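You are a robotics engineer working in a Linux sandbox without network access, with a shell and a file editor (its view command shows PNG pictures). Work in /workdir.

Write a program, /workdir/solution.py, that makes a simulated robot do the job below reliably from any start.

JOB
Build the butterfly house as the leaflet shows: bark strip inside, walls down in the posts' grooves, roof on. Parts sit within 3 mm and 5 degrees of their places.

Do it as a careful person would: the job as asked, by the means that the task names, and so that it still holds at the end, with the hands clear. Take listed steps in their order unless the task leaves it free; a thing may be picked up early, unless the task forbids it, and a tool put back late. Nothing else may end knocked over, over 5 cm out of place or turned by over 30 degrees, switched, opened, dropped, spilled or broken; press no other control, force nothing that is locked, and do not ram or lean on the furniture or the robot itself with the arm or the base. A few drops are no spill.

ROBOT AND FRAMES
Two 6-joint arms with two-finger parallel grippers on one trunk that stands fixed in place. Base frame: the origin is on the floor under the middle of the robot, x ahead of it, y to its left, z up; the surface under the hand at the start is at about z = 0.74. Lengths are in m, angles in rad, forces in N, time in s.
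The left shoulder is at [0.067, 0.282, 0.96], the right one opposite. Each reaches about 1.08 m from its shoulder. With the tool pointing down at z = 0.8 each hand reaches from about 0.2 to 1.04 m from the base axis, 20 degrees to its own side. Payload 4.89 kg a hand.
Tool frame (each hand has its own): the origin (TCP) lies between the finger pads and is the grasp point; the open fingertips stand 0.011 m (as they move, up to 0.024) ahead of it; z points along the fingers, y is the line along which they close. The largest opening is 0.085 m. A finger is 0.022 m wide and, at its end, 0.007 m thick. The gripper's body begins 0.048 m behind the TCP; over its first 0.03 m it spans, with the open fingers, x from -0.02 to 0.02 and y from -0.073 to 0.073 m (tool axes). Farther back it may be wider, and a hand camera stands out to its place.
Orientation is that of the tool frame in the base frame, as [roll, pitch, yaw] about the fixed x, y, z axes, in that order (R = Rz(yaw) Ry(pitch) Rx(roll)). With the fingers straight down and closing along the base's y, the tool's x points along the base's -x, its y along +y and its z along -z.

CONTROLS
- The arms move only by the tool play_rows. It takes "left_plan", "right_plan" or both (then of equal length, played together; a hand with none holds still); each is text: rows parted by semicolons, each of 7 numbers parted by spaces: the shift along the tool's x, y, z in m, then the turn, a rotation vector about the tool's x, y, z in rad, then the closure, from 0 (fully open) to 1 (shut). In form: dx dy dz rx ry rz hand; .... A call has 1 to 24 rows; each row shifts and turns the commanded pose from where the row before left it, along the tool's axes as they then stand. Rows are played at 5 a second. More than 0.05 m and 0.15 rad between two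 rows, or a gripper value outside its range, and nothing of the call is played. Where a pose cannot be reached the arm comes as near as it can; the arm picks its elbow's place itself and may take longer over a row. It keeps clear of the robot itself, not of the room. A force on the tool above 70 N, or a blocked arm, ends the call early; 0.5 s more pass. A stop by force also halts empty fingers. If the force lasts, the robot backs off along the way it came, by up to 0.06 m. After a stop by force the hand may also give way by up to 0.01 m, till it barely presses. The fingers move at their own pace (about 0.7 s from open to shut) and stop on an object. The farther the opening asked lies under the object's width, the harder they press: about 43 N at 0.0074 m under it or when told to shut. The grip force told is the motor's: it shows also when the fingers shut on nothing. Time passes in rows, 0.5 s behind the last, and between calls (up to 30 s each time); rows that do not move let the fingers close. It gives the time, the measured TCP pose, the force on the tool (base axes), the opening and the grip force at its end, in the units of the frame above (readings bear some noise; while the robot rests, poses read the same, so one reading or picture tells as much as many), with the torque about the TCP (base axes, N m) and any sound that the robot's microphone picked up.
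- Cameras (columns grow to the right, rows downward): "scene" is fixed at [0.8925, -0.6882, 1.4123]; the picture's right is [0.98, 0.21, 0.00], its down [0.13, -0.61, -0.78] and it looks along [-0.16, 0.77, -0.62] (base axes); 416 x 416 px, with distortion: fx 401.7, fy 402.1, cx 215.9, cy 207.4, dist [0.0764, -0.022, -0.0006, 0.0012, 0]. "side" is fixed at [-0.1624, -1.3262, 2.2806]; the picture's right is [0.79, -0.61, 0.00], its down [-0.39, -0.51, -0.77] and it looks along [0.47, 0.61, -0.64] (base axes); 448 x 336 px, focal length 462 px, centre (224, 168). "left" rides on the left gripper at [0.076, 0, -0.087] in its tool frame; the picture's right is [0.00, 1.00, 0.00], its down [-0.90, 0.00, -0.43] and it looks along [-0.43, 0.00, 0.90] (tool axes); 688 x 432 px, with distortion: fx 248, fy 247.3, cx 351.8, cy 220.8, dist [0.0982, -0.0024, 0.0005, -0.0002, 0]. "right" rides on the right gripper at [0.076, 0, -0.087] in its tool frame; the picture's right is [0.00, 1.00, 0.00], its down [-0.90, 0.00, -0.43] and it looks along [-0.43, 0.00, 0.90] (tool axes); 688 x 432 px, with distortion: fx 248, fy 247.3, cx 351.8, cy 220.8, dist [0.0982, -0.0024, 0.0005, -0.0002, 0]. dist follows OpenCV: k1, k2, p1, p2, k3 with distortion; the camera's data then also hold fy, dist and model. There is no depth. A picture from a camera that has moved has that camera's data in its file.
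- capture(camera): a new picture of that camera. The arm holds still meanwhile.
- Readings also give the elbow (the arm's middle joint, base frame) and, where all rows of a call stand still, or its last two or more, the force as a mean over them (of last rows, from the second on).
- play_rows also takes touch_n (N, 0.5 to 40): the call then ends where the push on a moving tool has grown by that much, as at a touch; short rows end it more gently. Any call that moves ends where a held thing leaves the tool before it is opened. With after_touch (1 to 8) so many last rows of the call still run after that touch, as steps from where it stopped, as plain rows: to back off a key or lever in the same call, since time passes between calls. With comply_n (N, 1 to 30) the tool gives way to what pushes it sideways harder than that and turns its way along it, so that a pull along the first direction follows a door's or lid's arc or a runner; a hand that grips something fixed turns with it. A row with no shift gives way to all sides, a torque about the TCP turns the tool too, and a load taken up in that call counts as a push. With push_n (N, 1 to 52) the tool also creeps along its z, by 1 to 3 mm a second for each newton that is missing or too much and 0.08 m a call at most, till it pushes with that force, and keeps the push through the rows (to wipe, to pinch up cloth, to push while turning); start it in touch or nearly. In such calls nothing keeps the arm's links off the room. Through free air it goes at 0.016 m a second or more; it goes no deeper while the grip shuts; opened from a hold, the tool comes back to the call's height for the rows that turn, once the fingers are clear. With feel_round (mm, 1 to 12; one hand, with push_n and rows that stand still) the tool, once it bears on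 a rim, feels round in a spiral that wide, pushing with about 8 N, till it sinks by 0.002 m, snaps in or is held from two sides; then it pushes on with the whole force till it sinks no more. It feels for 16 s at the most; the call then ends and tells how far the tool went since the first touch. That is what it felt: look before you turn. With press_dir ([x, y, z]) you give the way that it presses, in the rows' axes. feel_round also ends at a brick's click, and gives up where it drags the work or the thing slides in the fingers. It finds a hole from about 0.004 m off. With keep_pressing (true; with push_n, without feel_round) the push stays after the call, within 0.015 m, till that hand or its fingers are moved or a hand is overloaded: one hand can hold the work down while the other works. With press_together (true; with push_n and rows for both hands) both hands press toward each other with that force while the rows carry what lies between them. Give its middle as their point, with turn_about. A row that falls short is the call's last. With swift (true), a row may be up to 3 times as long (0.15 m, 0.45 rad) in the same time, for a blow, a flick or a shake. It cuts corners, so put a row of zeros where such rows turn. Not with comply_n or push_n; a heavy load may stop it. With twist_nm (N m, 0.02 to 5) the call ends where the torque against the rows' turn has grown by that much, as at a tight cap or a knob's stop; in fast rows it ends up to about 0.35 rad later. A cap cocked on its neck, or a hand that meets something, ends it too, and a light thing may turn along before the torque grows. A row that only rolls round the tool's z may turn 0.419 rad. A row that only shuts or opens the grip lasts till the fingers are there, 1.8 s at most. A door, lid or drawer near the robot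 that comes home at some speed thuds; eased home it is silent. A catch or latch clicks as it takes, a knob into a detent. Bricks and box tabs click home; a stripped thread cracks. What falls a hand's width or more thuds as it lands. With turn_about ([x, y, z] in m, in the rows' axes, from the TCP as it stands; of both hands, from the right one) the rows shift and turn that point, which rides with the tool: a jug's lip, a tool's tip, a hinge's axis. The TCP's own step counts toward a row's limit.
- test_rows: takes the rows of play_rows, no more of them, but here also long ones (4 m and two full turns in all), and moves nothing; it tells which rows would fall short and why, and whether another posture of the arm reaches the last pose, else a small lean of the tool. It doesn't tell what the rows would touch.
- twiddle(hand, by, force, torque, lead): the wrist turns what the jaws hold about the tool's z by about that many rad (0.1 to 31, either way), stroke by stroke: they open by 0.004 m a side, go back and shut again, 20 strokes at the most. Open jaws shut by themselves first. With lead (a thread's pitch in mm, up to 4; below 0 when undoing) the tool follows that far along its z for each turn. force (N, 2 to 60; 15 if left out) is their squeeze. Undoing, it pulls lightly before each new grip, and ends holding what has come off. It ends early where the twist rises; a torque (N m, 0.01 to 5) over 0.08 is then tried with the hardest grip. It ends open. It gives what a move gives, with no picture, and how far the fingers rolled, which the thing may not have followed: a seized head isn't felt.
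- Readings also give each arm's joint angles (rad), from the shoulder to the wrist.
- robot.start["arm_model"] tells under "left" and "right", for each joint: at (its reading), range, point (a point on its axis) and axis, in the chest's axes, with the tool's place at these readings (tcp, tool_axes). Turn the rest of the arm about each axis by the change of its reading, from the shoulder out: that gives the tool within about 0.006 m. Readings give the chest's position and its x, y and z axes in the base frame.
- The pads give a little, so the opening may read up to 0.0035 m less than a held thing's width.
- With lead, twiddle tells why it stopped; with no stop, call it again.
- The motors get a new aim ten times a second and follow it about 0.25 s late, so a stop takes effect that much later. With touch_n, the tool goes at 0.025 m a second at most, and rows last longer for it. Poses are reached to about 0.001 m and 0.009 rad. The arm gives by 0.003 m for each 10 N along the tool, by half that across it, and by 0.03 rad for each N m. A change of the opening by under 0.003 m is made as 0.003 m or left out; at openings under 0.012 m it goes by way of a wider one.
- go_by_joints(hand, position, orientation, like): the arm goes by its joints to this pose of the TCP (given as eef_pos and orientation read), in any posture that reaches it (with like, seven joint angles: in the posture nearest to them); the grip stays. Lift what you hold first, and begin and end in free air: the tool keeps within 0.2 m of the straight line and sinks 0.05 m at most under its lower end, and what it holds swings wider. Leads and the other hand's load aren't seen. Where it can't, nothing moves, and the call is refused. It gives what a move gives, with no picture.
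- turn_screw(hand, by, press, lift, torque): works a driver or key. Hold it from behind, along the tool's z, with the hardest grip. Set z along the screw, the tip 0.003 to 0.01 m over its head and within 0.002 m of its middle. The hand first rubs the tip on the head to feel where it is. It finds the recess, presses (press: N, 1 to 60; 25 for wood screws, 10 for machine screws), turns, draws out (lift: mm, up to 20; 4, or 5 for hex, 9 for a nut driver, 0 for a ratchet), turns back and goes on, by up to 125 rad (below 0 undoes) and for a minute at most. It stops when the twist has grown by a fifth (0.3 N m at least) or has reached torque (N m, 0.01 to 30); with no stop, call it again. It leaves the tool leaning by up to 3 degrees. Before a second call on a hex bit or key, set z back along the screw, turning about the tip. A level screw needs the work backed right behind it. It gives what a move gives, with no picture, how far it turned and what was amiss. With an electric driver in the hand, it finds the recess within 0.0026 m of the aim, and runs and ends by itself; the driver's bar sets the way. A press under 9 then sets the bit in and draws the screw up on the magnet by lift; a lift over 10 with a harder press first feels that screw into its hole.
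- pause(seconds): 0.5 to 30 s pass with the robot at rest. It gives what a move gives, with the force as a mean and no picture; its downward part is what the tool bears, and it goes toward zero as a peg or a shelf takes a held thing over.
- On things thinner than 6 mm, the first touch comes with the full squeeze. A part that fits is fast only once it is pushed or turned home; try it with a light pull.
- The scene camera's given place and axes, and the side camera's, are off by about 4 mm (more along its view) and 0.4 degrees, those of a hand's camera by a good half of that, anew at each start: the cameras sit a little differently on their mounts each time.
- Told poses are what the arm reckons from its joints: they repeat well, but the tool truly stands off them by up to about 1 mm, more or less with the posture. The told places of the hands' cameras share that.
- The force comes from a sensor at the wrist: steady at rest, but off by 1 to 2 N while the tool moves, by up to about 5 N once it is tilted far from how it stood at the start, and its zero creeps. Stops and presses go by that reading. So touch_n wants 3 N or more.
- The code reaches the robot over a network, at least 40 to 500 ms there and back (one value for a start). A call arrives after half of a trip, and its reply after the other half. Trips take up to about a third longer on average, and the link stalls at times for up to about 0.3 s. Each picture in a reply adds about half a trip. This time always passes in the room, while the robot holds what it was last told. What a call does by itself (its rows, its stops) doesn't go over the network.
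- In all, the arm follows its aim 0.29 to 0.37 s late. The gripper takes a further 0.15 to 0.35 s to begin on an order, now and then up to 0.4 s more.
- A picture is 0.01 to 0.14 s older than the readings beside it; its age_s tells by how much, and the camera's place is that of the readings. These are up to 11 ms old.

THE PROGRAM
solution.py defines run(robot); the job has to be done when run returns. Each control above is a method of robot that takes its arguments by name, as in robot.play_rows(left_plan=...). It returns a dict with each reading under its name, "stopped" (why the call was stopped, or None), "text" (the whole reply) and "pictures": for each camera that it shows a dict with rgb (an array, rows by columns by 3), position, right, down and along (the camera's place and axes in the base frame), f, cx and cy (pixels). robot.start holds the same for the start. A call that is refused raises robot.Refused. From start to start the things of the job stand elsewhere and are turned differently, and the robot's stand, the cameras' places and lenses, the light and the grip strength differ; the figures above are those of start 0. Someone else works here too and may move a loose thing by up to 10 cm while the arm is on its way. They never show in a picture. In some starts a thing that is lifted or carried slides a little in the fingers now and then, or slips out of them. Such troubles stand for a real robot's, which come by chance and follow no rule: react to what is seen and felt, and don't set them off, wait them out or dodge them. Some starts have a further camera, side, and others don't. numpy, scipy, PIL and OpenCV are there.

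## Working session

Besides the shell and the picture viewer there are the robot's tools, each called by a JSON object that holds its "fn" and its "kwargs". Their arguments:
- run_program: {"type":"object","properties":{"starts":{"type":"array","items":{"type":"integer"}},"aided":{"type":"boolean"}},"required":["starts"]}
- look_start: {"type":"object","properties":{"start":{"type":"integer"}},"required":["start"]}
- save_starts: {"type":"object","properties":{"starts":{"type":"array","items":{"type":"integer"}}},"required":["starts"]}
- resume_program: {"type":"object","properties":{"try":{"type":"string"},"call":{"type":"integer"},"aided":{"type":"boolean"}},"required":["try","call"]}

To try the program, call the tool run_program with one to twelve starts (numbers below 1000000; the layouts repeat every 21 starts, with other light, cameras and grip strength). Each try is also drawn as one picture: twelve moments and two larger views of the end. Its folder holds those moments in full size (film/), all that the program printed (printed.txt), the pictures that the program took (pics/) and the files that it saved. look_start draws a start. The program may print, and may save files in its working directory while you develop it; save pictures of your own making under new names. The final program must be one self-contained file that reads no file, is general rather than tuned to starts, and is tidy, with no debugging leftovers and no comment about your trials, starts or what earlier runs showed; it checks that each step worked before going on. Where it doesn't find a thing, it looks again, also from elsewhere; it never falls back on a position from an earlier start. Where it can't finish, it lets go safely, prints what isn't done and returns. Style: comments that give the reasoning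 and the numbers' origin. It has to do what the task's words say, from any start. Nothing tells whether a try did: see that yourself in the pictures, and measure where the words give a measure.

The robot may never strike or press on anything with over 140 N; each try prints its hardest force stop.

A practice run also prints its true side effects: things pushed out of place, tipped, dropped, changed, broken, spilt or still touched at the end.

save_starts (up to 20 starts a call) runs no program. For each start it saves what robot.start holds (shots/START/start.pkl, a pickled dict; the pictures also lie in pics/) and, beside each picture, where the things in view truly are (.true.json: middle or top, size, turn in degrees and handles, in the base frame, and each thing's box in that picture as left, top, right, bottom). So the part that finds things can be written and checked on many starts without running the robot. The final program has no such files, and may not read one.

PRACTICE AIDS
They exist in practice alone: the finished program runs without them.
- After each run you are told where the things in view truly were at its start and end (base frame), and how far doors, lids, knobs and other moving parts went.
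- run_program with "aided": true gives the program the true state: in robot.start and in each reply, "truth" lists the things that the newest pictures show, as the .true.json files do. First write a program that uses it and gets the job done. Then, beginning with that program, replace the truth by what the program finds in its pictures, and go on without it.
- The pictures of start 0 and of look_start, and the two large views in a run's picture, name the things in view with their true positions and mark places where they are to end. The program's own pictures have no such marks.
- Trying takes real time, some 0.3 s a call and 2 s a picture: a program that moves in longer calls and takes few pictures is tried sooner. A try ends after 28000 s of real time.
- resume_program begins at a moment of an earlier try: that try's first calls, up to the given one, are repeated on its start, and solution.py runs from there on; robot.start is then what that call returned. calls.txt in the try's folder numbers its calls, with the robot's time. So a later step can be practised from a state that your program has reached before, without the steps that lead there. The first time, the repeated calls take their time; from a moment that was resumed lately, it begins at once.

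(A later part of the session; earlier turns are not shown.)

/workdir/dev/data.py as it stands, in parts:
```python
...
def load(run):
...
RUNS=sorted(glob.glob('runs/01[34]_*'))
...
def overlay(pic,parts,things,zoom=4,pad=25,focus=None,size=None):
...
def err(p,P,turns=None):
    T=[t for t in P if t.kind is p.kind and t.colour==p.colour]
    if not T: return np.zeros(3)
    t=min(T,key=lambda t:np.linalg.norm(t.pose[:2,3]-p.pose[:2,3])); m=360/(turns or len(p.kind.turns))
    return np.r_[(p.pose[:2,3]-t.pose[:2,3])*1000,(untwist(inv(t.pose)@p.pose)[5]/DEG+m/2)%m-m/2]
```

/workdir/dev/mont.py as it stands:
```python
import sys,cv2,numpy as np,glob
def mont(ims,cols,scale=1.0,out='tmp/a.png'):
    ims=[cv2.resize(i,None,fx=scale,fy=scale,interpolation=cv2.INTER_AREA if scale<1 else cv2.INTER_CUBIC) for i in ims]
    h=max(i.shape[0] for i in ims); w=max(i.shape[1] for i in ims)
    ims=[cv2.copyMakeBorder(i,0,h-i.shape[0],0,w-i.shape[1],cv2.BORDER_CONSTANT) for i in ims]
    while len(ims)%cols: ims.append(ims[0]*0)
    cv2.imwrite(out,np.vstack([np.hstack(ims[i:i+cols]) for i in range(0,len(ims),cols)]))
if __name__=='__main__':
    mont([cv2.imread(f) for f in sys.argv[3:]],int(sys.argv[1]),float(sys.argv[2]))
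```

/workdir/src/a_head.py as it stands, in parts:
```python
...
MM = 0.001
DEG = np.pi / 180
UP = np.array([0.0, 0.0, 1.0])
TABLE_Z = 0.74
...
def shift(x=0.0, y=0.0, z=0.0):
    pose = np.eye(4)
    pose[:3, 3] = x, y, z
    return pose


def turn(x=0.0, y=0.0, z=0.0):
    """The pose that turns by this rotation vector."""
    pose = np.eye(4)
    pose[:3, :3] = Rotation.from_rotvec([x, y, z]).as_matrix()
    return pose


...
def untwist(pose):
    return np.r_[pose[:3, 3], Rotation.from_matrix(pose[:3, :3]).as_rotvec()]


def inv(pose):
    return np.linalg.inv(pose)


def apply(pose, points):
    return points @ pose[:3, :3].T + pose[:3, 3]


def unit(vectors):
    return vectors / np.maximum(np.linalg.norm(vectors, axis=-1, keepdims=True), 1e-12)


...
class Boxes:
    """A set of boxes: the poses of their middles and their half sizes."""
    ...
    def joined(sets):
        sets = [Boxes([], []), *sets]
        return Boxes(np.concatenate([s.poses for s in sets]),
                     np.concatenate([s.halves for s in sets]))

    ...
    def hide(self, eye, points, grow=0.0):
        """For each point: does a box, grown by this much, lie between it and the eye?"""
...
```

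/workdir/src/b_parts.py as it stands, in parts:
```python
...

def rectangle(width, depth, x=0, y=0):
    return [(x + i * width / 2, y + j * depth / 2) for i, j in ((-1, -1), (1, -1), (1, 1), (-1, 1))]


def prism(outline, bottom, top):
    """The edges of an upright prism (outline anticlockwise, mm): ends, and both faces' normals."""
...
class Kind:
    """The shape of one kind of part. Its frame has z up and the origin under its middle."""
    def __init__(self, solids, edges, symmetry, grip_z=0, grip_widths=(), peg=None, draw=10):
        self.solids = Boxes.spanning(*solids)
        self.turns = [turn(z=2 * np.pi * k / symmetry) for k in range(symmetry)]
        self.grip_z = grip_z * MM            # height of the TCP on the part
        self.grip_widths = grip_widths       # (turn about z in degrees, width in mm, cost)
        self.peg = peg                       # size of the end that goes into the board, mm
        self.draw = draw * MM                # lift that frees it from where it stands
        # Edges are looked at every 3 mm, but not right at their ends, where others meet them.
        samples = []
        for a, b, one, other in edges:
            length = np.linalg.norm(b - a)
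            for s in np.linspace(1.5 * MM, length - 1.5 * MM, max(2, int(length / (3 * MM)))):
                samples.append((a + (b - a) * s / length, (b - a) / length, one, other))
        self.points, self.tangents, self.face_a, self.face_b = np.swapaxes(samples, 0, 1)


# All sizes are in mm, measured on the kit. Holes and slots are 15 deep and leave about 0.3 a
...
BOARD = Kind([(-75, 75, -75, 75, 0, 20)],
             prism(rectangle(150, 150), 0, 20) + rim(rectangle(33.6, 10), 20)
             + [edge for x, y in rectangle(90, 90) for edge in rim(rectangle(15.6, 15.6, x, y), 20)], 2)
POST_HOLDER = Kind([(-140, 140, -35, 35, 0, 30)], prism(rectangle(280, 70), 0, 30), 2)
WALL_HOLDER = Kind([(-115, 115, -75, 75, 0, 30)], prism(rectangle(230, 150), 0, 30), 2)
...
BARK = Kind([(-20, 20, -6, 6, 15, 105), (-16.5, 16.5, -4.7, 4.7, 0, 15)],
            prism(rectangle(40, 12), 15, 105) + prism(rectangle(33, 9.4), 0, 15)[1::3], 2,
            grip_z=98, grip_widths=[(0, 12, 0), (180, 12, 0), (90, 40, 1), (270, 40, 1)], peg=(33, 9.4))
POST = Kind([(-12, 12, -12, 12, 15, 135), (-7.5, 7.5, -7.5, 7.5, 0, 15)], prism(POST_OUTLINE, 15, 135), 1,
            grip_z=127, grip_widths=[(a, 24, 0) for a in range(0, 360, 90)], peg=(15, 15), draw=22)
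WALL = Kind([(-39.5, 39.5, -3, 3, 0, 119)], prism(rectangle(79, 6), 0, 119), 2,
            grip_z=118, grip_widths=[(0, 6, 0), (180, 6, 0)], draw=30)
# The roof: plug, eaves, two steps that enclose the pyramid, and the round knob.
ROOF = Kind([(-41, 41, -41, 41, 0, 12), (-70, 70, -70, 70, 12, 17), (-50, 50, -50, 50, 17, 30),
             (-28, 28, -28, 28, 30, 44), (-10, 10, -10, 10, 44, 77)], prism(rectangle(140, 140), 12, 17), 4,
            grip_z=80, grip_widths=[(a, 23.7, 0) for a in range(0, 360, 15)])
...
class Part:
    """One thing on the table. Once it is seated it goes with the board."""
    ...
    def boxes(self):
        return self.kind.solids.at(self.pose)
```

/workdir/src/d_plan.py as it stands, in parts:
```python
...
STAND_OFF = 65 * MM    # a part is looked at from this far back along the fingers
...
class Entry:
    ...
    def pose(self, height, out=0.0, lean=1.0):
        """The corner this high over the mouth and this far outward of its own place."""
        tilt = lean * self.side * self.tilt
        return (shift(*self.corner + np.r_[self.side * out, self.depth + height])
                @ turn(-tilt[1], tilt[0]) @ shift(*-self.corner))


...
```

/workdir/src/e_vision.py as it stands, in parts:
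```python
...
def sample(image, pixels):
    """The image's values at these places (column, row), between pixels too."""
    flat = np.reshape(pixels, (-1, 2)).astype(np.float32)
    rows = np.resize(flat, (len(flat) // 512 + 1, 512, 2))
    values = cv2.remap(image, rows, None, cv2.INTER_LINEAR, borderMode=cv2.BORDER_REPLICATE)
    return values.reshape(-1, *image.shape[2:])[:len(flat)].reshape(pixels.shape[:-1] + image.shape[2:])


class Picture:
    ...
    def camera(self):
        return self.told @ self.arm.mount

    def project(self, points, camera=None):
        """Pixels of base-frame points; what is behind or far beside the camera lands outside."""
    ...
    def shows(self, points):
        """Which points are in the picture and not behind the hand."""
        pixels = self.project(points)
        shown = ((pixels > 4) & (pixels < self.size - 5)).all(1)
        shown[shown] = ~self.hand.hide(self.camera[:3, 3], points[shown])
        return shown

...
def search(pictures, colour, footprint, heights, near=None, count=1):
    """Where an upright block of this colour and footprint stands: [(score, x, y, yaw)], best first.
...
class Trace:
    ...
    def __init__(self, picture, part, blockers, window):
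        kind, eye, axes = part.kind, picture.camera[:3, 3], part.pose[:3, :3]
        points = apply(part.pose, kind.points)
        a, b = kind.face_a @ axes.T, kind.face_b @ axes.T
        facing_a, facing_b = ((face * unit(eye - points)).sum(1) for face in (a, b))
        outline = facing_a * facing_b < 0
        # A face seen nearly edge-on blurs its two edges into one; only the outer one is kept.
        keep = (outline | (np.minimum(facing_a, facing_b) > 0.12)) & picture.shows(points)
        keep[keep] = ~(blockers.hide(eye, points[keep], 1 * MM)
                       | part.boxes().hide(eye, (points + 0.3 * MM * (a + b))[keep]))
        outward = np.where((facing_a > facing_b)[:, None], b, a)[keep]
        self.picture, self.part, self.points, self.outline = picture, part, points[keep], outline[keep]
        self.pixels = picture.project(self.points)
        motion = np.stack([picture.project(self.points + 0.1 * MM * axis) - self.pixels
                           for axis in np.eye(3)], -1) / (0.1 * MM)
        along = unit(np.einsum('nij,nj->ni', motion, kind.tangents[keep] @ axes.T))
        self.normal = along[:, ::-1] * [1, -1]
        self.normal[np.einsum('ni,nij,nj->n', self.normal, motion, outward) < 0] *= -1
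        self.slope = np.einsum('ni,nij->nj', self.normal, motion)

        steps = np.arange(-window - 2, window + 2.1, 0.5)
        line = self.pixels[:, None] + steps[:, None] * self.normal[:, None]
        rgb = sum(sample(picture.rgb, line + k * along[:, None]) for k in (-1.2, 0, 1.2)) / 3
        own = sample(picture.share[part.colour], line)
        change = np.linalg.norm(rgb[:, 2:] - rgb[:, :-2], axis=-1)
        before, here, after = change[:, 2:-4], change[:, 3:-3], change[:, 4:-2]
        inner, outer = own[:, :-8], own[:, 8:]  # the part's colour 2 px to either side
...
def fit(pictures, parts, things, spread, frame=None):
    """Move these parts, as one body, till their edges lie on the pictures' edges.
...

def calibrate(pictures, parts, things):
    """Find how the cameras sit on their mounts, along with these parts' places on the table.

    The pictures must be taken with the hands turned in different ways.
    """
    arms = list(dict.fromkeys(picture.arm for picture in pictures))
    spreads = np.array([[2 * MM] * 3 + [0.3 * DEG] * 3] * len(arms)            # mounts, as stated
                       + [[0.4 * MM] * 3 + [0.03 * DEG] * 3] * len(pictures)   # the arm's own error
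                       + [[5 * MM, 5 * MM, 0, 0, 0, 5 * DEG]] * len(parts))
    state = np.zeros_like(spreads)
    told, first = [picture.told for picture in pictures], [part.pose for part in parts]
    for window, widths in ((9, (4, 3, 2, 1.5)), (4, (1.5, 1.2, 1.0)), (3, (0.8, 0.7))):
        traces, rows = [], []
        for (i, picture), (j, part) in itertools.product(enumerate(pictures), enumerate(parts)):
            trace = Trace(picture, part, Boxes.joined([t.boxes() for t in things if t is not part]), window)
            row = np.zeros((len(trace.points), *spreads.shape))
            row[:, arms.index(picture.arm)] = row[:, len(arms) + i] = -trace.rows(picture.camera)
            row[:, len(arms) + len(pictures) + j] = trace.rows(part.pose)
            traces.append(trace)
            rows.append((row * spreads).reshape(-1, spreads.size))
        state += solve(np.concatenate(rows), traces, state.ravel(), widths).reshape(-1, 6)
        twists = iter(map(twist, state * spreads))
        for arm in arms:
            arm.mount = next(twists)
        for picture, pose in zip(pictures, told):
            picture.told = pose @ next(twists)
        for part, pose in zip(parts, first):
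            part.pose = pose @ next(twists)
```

View /workdir/tmp/a.png

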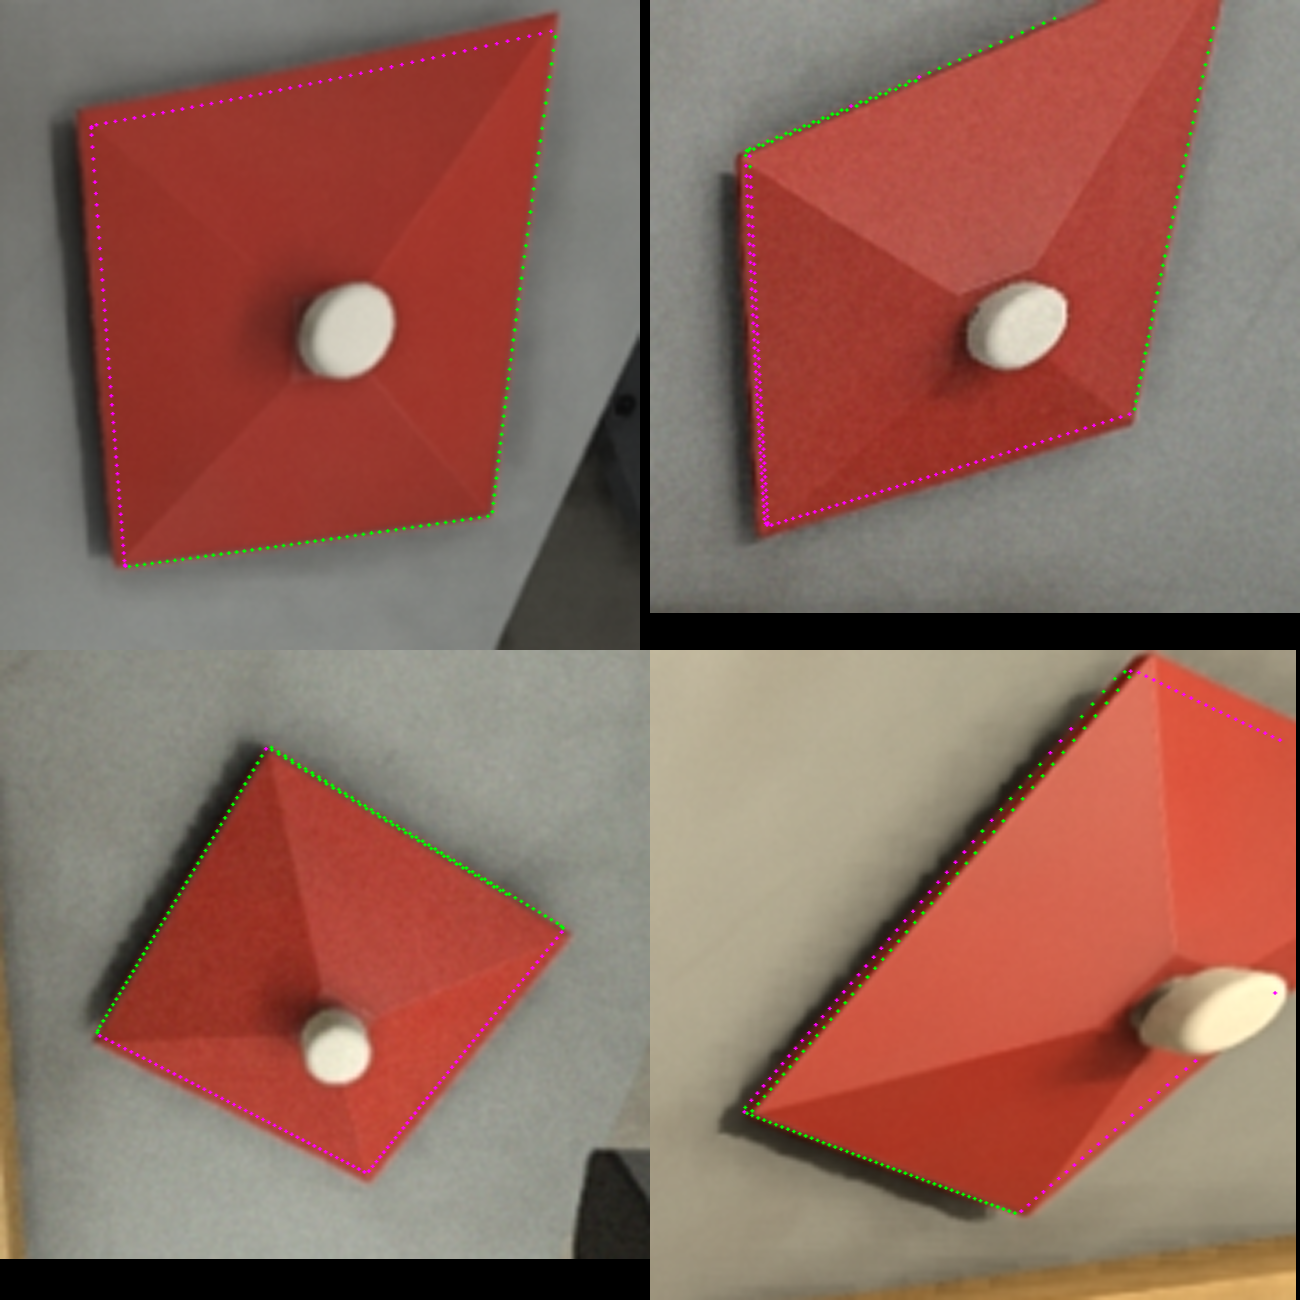

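```bash
cd /workdir; sed -i 's/(-70, 70, -70, 70, 12, 17), (-50, 50, -50, 50, 17, 30)/(-72, 72, -72, 72, 12, 18), (-50, 50, -50, 50, 18, 33)/; s/(-28, 28, -28, 28, 30, 44), (-10, 10, -10, 10, 44, 77)\], prism(rectangle(140, 140), 12, 17)/(-28, 28, -28, 28, 33, 45), (-11, 11, -11, 11, 45, 77)], prism(rectangle(144, 144), 12, 18)/' src/b_parts.py
sed -i 's/\[\[2 \* MM\] \* 3 + \[0.3 \* DEG\] \* 3\] \* len(arms)            #/[[2 * MM, 2 * MM, 4 * MM] + [0.3 * DEG] * 3] * len(arms)  #/' src/e_vision.py
cat > tmp/t.py <<'E'
exec(open('dev/data.py').read())
import time
BIG=[(BOARD,'orange',(.15,.15),[.018],1,0),(ROOF,'red',(.144,.144),[.016],1,0),(POST_HOLDER,'tan',(.28,.07),[.028],1,0),(WALL_HOLDER,'tan',(.23,.15),[.028],1,0)]
SMALL=[(BARK,'brown',(.04,.012),[.025,.05,.075,.1],1,0),(WALL,'blue',(.079,.006),[.06,.09,.12],1,.008),(WALL,'green',(.079,.006),[.06,.09,.12],2,.008),(WALL,'yellow',(.079,.006),[.06,.09,.12],1,.008)]
ALL={}
for run in RUNS:
    t0=time.time(); A,pics,P=load(run); S=pics[:10]; W=[]; print(run)
    def mounts(): return np.concatenate([(untwist(a.mount)/([MM]*3+[DEG]*3)).round(2) for a in A.values()])
    for spec in (BIG,SMALL):
        new=[]
        for k,c,fp,hs,n,z in spec:
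            r=search(S,c,fp,hs,count=n+1); new+=[Part(c,k,c,shift(x,y,TABLE_Z+z)@turn(z=yaw)) for _,x,y,yaw in r[:n]]
        W+=new
        sup=[fit(S,[p],W,[6*MM,6*MM,0,0,0,(20 if p.kind is BARK else 4)*DEG]) for p in new]
        if spec is BIG: calibrate(S,W,W); print('  ',mounts())
    H=W[2]; opts=[]
    for sp in H.kind.turns:
        ps=[Part('post',POST,'white',H.pose@sp@shift(x*MM,0,15*MM)) for x in(-115,-60,-5,50)]; sc=[]
        for p in ps:
            r=[]
            for k in range(4):
                q=Part('post',POST,'white',p.pose@turn(z=k*np.pi/2)); r.append((fit(S,[q],W+[t for t in ps if t is not p],[MM,MM,0,0,0,1*DEG]),q.pose))
            r.sort(key=lambda x:-x[0]); p.pose=r[0][1]; sc.append([r[0][0],r[1][0]])
        opts.append((np.array(sc),ps))
    opts.sort(key=lambda o:-o[0][:,0].sum()); print('   posts',opts[0][0].ravel(),'other',opts[1][0][:,0]); W+=opts[0][1]
    calibrate(S,W,W); print('  ',mounts())
    E=np.array([err(p,P,4 if p.kind is BOARD else None) for p in W]); print('   survey err',np.hypot(E[:,0],E[:,1]).round(1),np.abs(E[:,2]).max().round(1))
    pickle.dump(([a.mount for a in A.values()],[(p.colour,p.pose) for p in W]),open(run+'/cal.pkl','wb'))
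    o=''
    for pic in pics[10:]:
        p=min([w for w in W if w.kind.grip_z],key=lambda w:np.linalg.norm(apply(w.pose,UP*w.kind.grip_z)-apply(pic.tool,UP*STAND_OFF)))
        old=p.pose; p.pose=shift(3*MM,-2*MM)@p.pose@turn(z=3*DEG); s=fit([pic],[p],W,[3*MM,3*MM,0.5*MM,0.3*DEG,0.3*DEG,3*DEG]); d=untwist(inv(old)@p.pose)/([MM]*3+[DEG]*3)
        ALL.setdefault(p.colour,[]).append([s,*d,*err(p,P)])
    print('   %.0fs'%(time.time()-t0))
for c,v in ALL.items(): v=np.array(v); print(c,'minsup %.2f'%v[:,0].min(),'mean',v.mean(0),'\n      sd',v.std(0),'max',np.abs(v).max(0)[1:])
E
python tmp/t.py
```

```text
runs/013_start11
   [ 0.28  2.45 -2.92  0.19 -0.13  0.04 -0.14 -0.62 -1.54  0.33 -0.14  0.18]
   posts [0.71 0.68 0.71 0.68 0.72 0.68 0.74 0.63] other [0.06 0.28 0.42 0.38]
   [ 0.2   2.32 -3.18  0.18 -0.11  0.   -0.39 -0.75 -1.82  0.29 -0.11  0.16]
   survey err [0.9 1.7 1.1 0.6 1.1 0.7 0.5 0.5 0.3 2.  1.3 1.4 0.6] 1.5
   13s
runs/013_start5
   [-1.19  0.62 -0.59  0.13  0.    0.16 -0.9  -0.58  1.74  0.3  -0.08  0.43]
   posts [0.72 0.69 0.69 0.67 0.7  0.66 0.68 0.48] other [0.05 0.34 0.38 0.39]
   [-1.03  0.56 -0.77  0.12 -0.    0.16 -0.63  0.06  1.39  0.35 -0.11  0.39]
   survey err [1.3 0.6 0.9 1.3 2.1 1.2 1.5 1.  1.2 1.1 0.7 1.4 1. ] 89.6
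   12s
runs/014_start13
   [ 1.1   1.46 -2.59 -0.36  0.13  0.33 -0.01  1.81  1.89  0.09 -0.15 -0.06]
   posts [0.7  0.64 0.7  0.66 0.69 0.65 0.67 0.6 ] other [0.07 0.24 0.36 0.34]
   [ 1.27  1.43 -2.77 -0.37  0.11  0.32  0.14  2.02  1.63  0.1  -0.18 -0.05]
   survey err [0.3 0.8 0.1 0.2 1.1 1.  0.7 0.1 0.1 0.8 0.6 0.5 0.7] 2.8
   13s
runs/014_start16
   [-0.13  0.53 -6.25  0.08  0.06 -0.04 -1.43  0.6   2.64 -0.01  0.05  0.2 ]
   posts [0.7  0.65 0.73 0.7  0.71 0.67 0.66 0.53] other [0.05 0.2  0.35 0.38]
   [ 0.12  0.41 -6.39  0.06  0.05 -0.06 -1.04  0.45  2.48 -0.04  0.02  0.19]
   survey err [0.7 0.7 0.9 1.2 1.3 0.9 0.9 1.5 1.3 1.4 1.1 1.1 0.9] 0.5
   12s
runs/014_start18
   [-2.08 -0.47 -3.54  0.14 -0.07  0.12 -0.91  0.23 -1.17  0.18 -0.09 -0.39]
   posts [0.63 0.57 0.67 0.64 0.65 0.61 0.66 0.55] other [0.05 0.26 0.39 0.39]
   [-0.63  0.21 -2.98  0.21 -0.12  0.   -1.33 -0.   -1.39  0.12 -0.06 -0.41]
   survey err [0.4 0.2 1.  1.  0.3 0.4 1.  1.  0.5 0.5 0.7 0.6 0.2] 2.4
   12s
runs/014_start19
   [ 1.51  1.11 -0.44  0.3   0.05 -0.03 -1.45  3.32  4.16 -0.07 -0.23  0.18]
   posts [0.74 0.7  0.76 0.75 0.74 0.71 0.74 0.6 ] other [0.05 0.27 0.39 0.44]
   [ 1.48  0.89 -0.92  0.28  0.08 -0.04 -1.38 -1.18  1.32 -0.27 -0.04 -0.11]
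   survey err [0.6 0.4 0.2 0.3 0.9 3.1 2.4 3.8 1.4 0.7 0.7 0.6 0.7] 2.6
   13s
runs/014_start27
   [-1.47  0.65  2.4  -0.02  0.18 -0.16 -0.18 -3.38  1.05 -0.15  0.15 -0.16]
   posts [0.71 0.66 0.7  0.67 0.69 0.64 0.7  0.6 ] other [0.05 0.66 0.4  0.4 ]
   [-0.99  0.47  2.14 -0.03  0.14 -0.17  0.1  -3.05  0.74 -0.12  0.11 -0.18]
   survey err [0.2 1.1 0.8 0.5 0.4 0.1 0.2 0.5 0.6 0.7 0.8 0.8 1.1] 1.4
   13s
runs/014_start35
   [-0.19  0.39 -3.65  0.1   0.17  0.05  0.35 -1.09 -4.52  0.09 -0.11  0.09]
   posts [0.71 0.67 0.71 0.68 0.72 0.69 0.72 0.55] other [0.05 0.22 0.35 0.45]
   [ 0.02 -0.14 -3.78  0.04  0.15  0.03  0.3  -1.25 -4.76  0.07 -0.11  0.08]
   survey err [1.6 0.6 1.5 0.6 0.7 1.1 1.3 1.2 0.8 1.7 1.4 0.9 1.1] 0.7
   13s
white minsup 0.50 mean [ 0.71 -0.32  0.11 -0.13 -0.07  0.03  0.13  0.63 -0.29 -2.5 ] 
      sd [ 0.08  0.7   0.75  0.12  0.11  0.1   0.65  0.73  0.83 15.71] max [ 1.69  1.69  0.34  0.28  0.19  1.4   2.09  2.07 89.91]
brown minsup 0.58 mean [ 0.68 -0.03  0.34  0.02  0.02 -0.02  1.4   0.32 -0.15  2.94] 
      sd [0.07 0.99 0.93 0.19 0.22 0.1  1.74 0.99 1.43 1.79] max [1.7  1.43 0.47 0.37 0.23 3.94 2.52 2.22 4.96]
red minsup 0.75 mean [ 0.83 -0.12 -0.48  0.05  0.02 -0.03  0.01  0.4  -0.35 -0.05] 
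      sd [0.05 0.68 0.49 0.18 0.09 0.12 0.02 0.73 0.5  0.17] max [1.47 1.53 0.38 0.15 0.27 0.04 1.75 1.51 0.41]
yellow minsup 0.71 mean [ 0.75  0.26  0.01 -0.03  0.04  0.08  0.01 -0.1  -0.25  0.12] 
      sd [0.03 0.41 0.53 0.05 0.11 0.05 0.17 0.52 0.65 0.17] max [0.92 1.23 0.12 0.27 0.15 0.28 0.82 0.9  0.44]
green minsup 0.75 mean [ 0.83  0.75  0.3   0.01  0.18  0.06  0.04 -0.31 -0.01  0.17] 
      sd [0.05 0.86 0.42 0.07 0.09 0.05 0.12 0.62 0.77 0.21] max [2.78 1.15 0.22 0.33 0.13 0.21 1.16 1.43 0.52]
blue minsup 0.84 mean [ 0.88  1.07  0.15  0.02  0.09  0.07 -0.04 -0.47  0.18  0.28] 
      sd [0.02 1.14 0.37 0.09 0.09 0.03 0.2  0.4  0.71 0.18] max [3.71 0.64 0.19 0.19 0.11 0.35 1.14 1.58 0.58]
```

```bash
cd /workdir; python - <<'E'
s=open('src/e_vision.py').read()
s=s.replace('''    state = np.zeros_like(spreads)
''','''    state = np.zeros_like(spreads)
    state[:len(arms)] = [untwist(arm.mount) for arm in arms] / spreads[:len(arms)]
''')
s=s.replace('''def calibrate(''','''def turn_to_grooves(pictures, post, things):
    """Turn a post's pose by quarters so that its grooves are where its top shows two notches."""
    sides = np.array([(1, 0), (0, 1), (-1, 0), (0, -1), (0, 0)])
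    points = apply(post.pose, np.c_[sides * 8.5, np.full(5, 135)] * MM)
    others = Boxes.joined([t.boxes() for t in things if t is not post])
    notch = np.zeros(4)
    for picture in pictures:
        eye = picture.camera[:3, 3]
        if picture.shows(points).all() and not others.hide(eye, points).any():
            colours = sample(picture.rgb, picture.project(points))
            # The nearer and the more square-on the top is seen, the more the picture counts.
            weight = max(0, (eye - points[4]) @ post.pose[:3, 2]) / np.linalg.norm(eye - points[4]) ** 3
            notch += weight * np.linalg.norm(colours[:4] - colours[4], axis=1)
    pairs = notch + np.roll(notch, -1)
    post.pose = post.pose @ turn(z=pairs.argmax() * np.pi / 2)
    return np.sort(notch) / max(notch.max(), 1e-9)


def calibrate(''')
open('src/e_vision.py','w').write(s)
s=open('tmp/t.py').read()
a=s.index("        for p in ps:\n"); b=s.index("    calibrate(S,W,W); print('  ',mounts())\n    E=")
s=s[:a]+'''        for p in ps: sc.append([*turn_to_grooves(S,p,W+ps)[1:3],fit(S,[p],W+ps,[MM,MM,0,0,0,1*DEG])])
        opts.append((np.array(sc),ps))
    opts.sort(key=lambda o:-o[0][:,2].sum()); print('   posts',opts[0][0].ravel(),'other',opts[1][0][:,2]); W+=opts[0][1]
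'''+s[b:]
s=s.replace("        ALL.setdefault","        if p.kind is POST: o+=str(turn_to_grooves([pic],p,W)[1:3])\n        if p.kind is BARK or (p.kind is POST and len(o)<13): IM.append(overlay(pic,[p],W,size=380,pad=12))\n        ALL.setdefault").replace("ALL={}","ALL={}; IM=[]").replace("print('   %.0fs'%(time.time()-t0))","print('  ',o)")+"\nmont(IM[:12],4)\n"
open('tmp/t.py','w').write(s)
E
python tmp/t.py | grep -v '^runs'
```

```text
   [ 0.28  2.45 -2.92  0.19 -0.13  0.04 -0.14 -0.62 -1.54  0.33 -0.14  0.18]
   posts [0.04 0.9  0.71 0.02 0.9  0.71 0.02 0.98 0.72 0.03 0.96 0.74] other [0.06 0.21 0.31 0.38]
   [ 0.21  2.32 -3.17  0.18 -0.11  0.   -0.38 -0.75 -1.84  0.29 -0.11  0.16]
   survey err [0.9 1.7 1.1 0.6 1.  0.7 0.5 0.5 0.3 2.  1.3 1.4 0.6] 1.4
   [0.09 1.  ][0.03 0.82][0.06 0.92][0.04 0.99]
   [-1.19  0.62 -0.59  0.13  0.    0.16 -0.9  -0.58  1.74  0.3  -0.08  0.43]
   posts [0.03 0.62 0.72 0.02 0.94 0.67 0.02 0.81 0.7  0.02 0.88 0.68] other [0.05 0.19 0.27 0.35]
   [-1.03  0.55 -0.78  0.12 -0.    0.16 -0.64  0.06  1.38  0.35 -0.11  0.39]
   survey err [1.3 0.6 0.9 1.3 2.1 1.2 1.5 1.  1.2 1.1 0.6 1.4 1. ] 5.9
   [0.07 0.28][0.08 0.81][0.09 0.92][0.05 0.8 ]
   [ 1.1   1.46 -2.59 -0.36  0.13  0.33 -0.01  1.81  1.89  0.09 -0.15 -0.06]
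   posts [0.04 0.86 0.7  0.04 0.98 0.7  0.04 0.87 0.69 0.03 0.76 0.67] other [0.07 0.2  0.25 0.34]
   [ 1.27  1.67 -2.76 -0.34  0.12  0.32  0.14  2.02  1.64  0.1  -0.18 -0.05]
   survey err [0.3 0.8 0.2 0.2 0.7 0.9 0.7 0.1 0.1 0.9 0.6 0.4 0.8] 2.5
   [0.05 0.58][0.05 0.65][0.05 0.83][0.08 0.92]
   [-0.13  0.53 -6.25  0.08  0.06 -0.04 -1.43  0.6   2.64 -0.01  0.05  0.2 ]
   posts [0.04 0.72 0.7  0.02 0.93 0.73 0.03 0.99 0.71 0.02 0.95 0.66] other [0.04 0.17 0.33 0.38]
   [ 0.15  0.32 -6.44  0.05  0.05 -0.06 -1.03  0.51  2.48 -0.03  0.02  0.19]
   survey err [0.7 0.7 0.9 1.2 1.2 0.9 0.9 1.5 1.3 1.4 1.1 1.  0.9] 0.5
   [0.04 0.94][0.02 0.85][0.03 0.98][0.03 0.91]
   [-2.08 -0.47 -3.54  0.14 -0.07  0.12 -0.91  0.23 -1.17  0.18 -0.09 -0.39]
   posts [0.04 0.85 0.63 0.02 0.92 0.67 0.02 0.96 0.65 0.02 0.9  0.66] other [0.04 0.25 0.39 0.39]
   [-1.9  -0.52 -3.85  0.14 -0.08  0.1  -1.42 -0.12 -1.63  0.12 -0.04 -0.41]
   survey err [0.3 0.6 1.2 0.9 0.  0.3 0.7 0.9 0.3 0.8 0.9 1.  0.7] 2.7
   [0.02 0.26][0.06 0.83][0.08 0.88][0.07 0.89]
   [ 1.51  1.11 -0.44  0.3   0.05 -0.03 -1.45  3.32  4.16 -0.07 -0.23  0.18]
   posts [0.06 0.6  0.74 0.01 0.91 0.76 0.02 0.87 0.74 0.03 0.76 0.74] other [0.05 0.26 0.39 0.44]
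   [ 1.76  0.91 -0.79  0.27  0.04 -0.05 -1.53  3.07  3.99 -0.1  -0.22  0.18]
   survey err [0.6 0.5 0.2 1.1 0.6 1.  1.2 1.  0.6 0.7 0.6 0.5 0.7] 2.5
   [0.05 0.97][0.03 0.93][0.04 0.95][0.03 0.93]
   [-1.47  0.65  2.4  -0.02  0.18 -0.16 -0.18 -3.38  1.05 -0.15  0.15 -0.16]
   posts [0.02 0.96 0.71 0.03 0.93 0.7  0.02 0.98 0.69 0.01 0.94 0.7 ] other [0.05 0.2  0.37 0.4 ]
   [-0.99  0.47  2.15 -0.03  0.14 -0.17  0.1  -3.06  0.73 -0.12  0.11 -0.18]
   survey err [0.2 1.1 0.8 0.5 0.4 0.1 0.2 0.5 0.6 0.7 0.8 0.9 1.1] 1.5
   [0.08 0.34][0.02 0.8 ][0.02 0.9 ][0.05 0.78]
   [-0.19  0.39 -3.65  0.1   0.17  0.05  0.35 -1.09 -4.52  0.09 -0.11  0.09]
   posts [0.01 0.79 0.71 0.03 0.98 0.71 0.04 0.7  0.72 0.04 0.68 0.72] other [0.05 0.2  0.21 0.37]
   [ 0.03 -0.14 -3.8   0.04  0.16  0.02  0.32 -1.24 -4.77  0.07 -0.11  0.08]
   survey err [1.6 0.5 1.4 0.6 0.7 1.1 1.3 1.2 0.8 1.6 1.4 0.9 1.1] 0.7
   [0.08 0.86][0.04 0.7 ][0.05 0.9 ][0.07 0.97]
white minsup 0.50 mean [ 0.71 -0.32  0.13 -0.13 -0.07  0.03  0.14  0.6  -0.24  0.28] 
      sd [0.08 0.5  0.72 0.12 0.1  0.11 0.58 0.6  0.72 0.51] max [1.53 1.68 0.35 0.28 0.23 1.22 1.89 2.06 1.45]
brown minsup 0.59 mean [ 0.69  0.    0.44  0.01  0.02 -0.03  1.47  0.21 -0.22  2.9 ] 
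      sd [0.07 1.09 0.71 0.2  0.21 0.12 1.66 1.21 1.33 1.82] max [2.21 1.27 0.47 0.32 0.3  3.87 2.5  2.17 4.93]
red minsup 0.75 mean [ 0.83 -0.03 -0.61  0.09  0.03 -0.02  0.01  0.47 -0.22 -0.05] 
      sd [0.05 0.49 0.5  0.25 0.08 0.11 0.02 0.69 0.28 0.18] max [0.96 1.53 0.69 0.15 0.26 0.04 1.74 0.62 0.43]
yellow minsup 0.72 mean [ 0.76  0.2   0.19 -0.02  0.08  0.08 -0.02 -0.29 -0.23  0.07] 
      sd [0.03 0.35 0.26 0.06 0.1  0.05 0.15 0.54 0.64 0.11] max [0.71 0.48 0.1  0.26 0.15 0.32 0.84 0.91 0.2 ]
green minsup 0.75 mean [ 0.84  0.5   0.4   0.    0.19  0.06  0.04 -0.41 -0.03  0.12] 
      sd [0.05 0.39 0.28 0.07 0.09 0.05 0.11 0.59 0.77 0.17] max [1.05 1.01 0.21 0.33 0.16 0.23 1.16 1.43 0.47]
blue minsup 0.86 mean [ 0.89  0.69  0.27  0.02  0.1   0.07 -0.05 -0.56  0.12  0.23] 
      sd [0.02 0.41 0.2  0.09 0.07 0.03 0.18 0.5  0.69 0.13] max [1.14 0.54 0.2  0.18 0.11 0.34 1.31 1.58 0.49]
```

View /workdir/tmp/a.png

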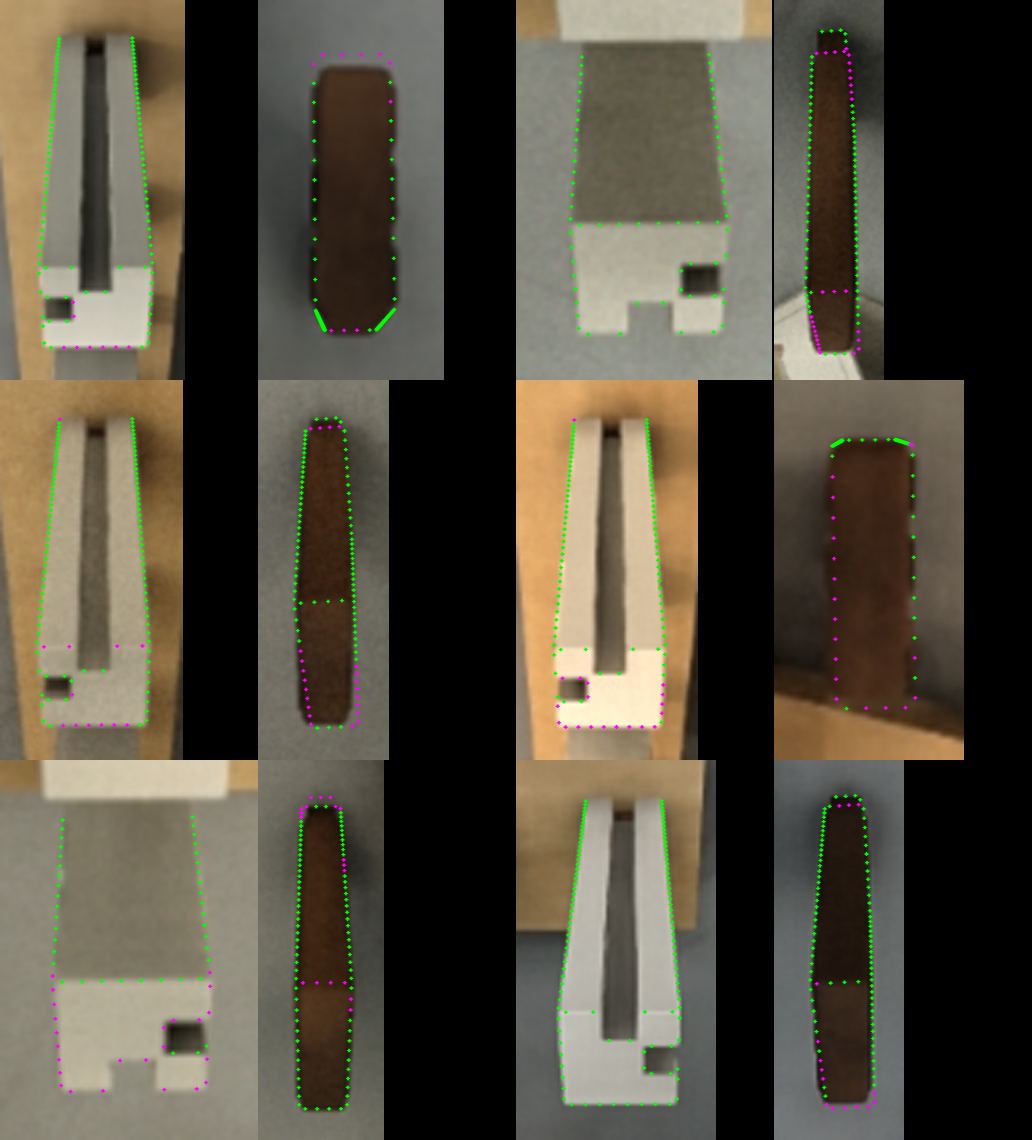

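```bash
cd /workdir; python - <<'E'
s=open('src/e_vision.py').read()
a=s.index("        outline = facing_a * facing_b < 0"); b=s.index("        self.normal = along[:, ::-1]")
s=s[:a]+'''        outline = facing_a * facing_b < 0
        # A face seen nearly edge-on blurs its two edges into one; only the outer one is kept.
        keep = (outline | kind.crisp & (np.minimum(facing_a, facing_b) > 0.12)) & picture.shows(points)
        pixels = picture.project(points)
        motion = np.stack([picture.project(points + 0.1 * MM * axis) - pixels for axis in np.eye(3)], -1) / (0.1 * MM)
        along = np.einsum('nij,nj->ni', motion, kind.tangents @ axes.T)
        # Where the view crowds the samples, they are thinned out evenly to one in 2 px.
        keep &= np.linalg.norm(along, axis=1) * SAMPLE_STEP / 2 > np.arange(len(points)) * 0.618 % 1
        keep[keep] = ~(blockers.hide(eye, points[keep], 1 * MM)
                       | part.boxes().hide(eye, (points + 0.3 * MM * (a + b))[keep]))
        self.points, self.pixels, self.outline = points[keep], pixels[keep], outline[keep]
        motion, along = motion[keep], unit(along[keep])
        outward = np.where((facing_a > facing_b)[:, None], b, a)[keep]
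'''+s[b:]
open('src/e_vision.py','w').write(s)
s=open('src/b_parts.py').read()
s=s.replace("int(length / (3 * MM))","int(length / SAMPLE_STEP)").replace("        # Edges are looked at every 3 mm, but not right at their ends, where others meet them.\n","        # Edges are not sampled right at their ends, where others meet them.\n")
s=s.replace("= np.swapaxes(samples, 0, 1)\n","= np.swapaxes(samples, 0, 1)\n        self.crisp = np.abs((self.face_a * self.face_b).sum(1) - 0.5) > 0.4  # square edges and rims\n")
s=s.replace("def rectangle(","SAMPLE_STEP = 3 * MM  # between the points at which an edge is looked for\n\n\ndef rectangle(",1)
open('src/b_parts.py','w').write(s)
E
cat > tmp/t2.py <<'E'
exec(open('dev/data.py').read())
R={}; ims=[]
def octo(w,d,cx,cy): return [(-w+cx,-d),(w-cx,-d),(w,-d+cy),(w,d-cy),(w-cx,d),(-w+cx,d),(-w,d-cy),(-w,-d+cy)]
for run in RUNS:
    A,pics,P=load(run); S=pics[:10]; calibrate(S,P,P); calibrate(S,P,P)
    bark=[p for p in P if p.kind is BARK][0]; Q=[p for p in P if p is not bark]
    for c in (0.01,1,1.5,2,3):
      for w,d in((20,6),(19.7,5.7)):
        k=Kind([(-20,20,-4,4,15,105)],prism(octo(w,d,c,c),15,105),2); r=Part('b',k,'brown',bark.pose)
        R.setdefault((c,w),[]).append([fit(pics,[r],Q,[MM,MM,0,0,0,3*DEG]),*np.abs(err(Part('b',BARK,'brown',r.pose),[p for p in load.__globals__['part_of'] and [q for pic in pics for q in pic.truth] if p.kind is BARK]))])
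    c=max(pics,key=lambda p:p.shows(apply(bark.pose,BARK.points)).all()*abs(unit(p.camera[:3,3]-bark.pose[:3,3])@bark.pose[:3,1])/np.linalg.norm(p.camera[:3,3]-bark.pose[:3,3])**2); ims.append(overlay(c,[bark],P,size=350,pad=8))
for k,v in R.items(): print(k,np.mean(v,0).round(3).tolist())
mont(ims,4)
E
python tmp/t2.py
```

```text
(0.01, 20) [0.592, 0.508, 0.667, 1.859]
(0.01, 19.7) [0.621, 0.409, 0.636, 1.519]
(1, 20) [0.651, 0.495, 0.566, 0.92]
(1, 19.7) [0.663, 0.394, 0.583, 0.844]
(1.5, 20) [0.669, 0.496, 0.522, 0.546]
(1.5, 19.7) [0.668, 0.393, 0.585, 1.036]
(2, 20) [0.682, 0.506, 0.488, 0.544]
(2, 19.7) [0.67, 0.388, 0.619, 1.329]
(3, 20) [0.675, 0.497, 0.519, 1.005]
(3, 19.7) [0.62, 0.363, 0.724, 1.962]
```

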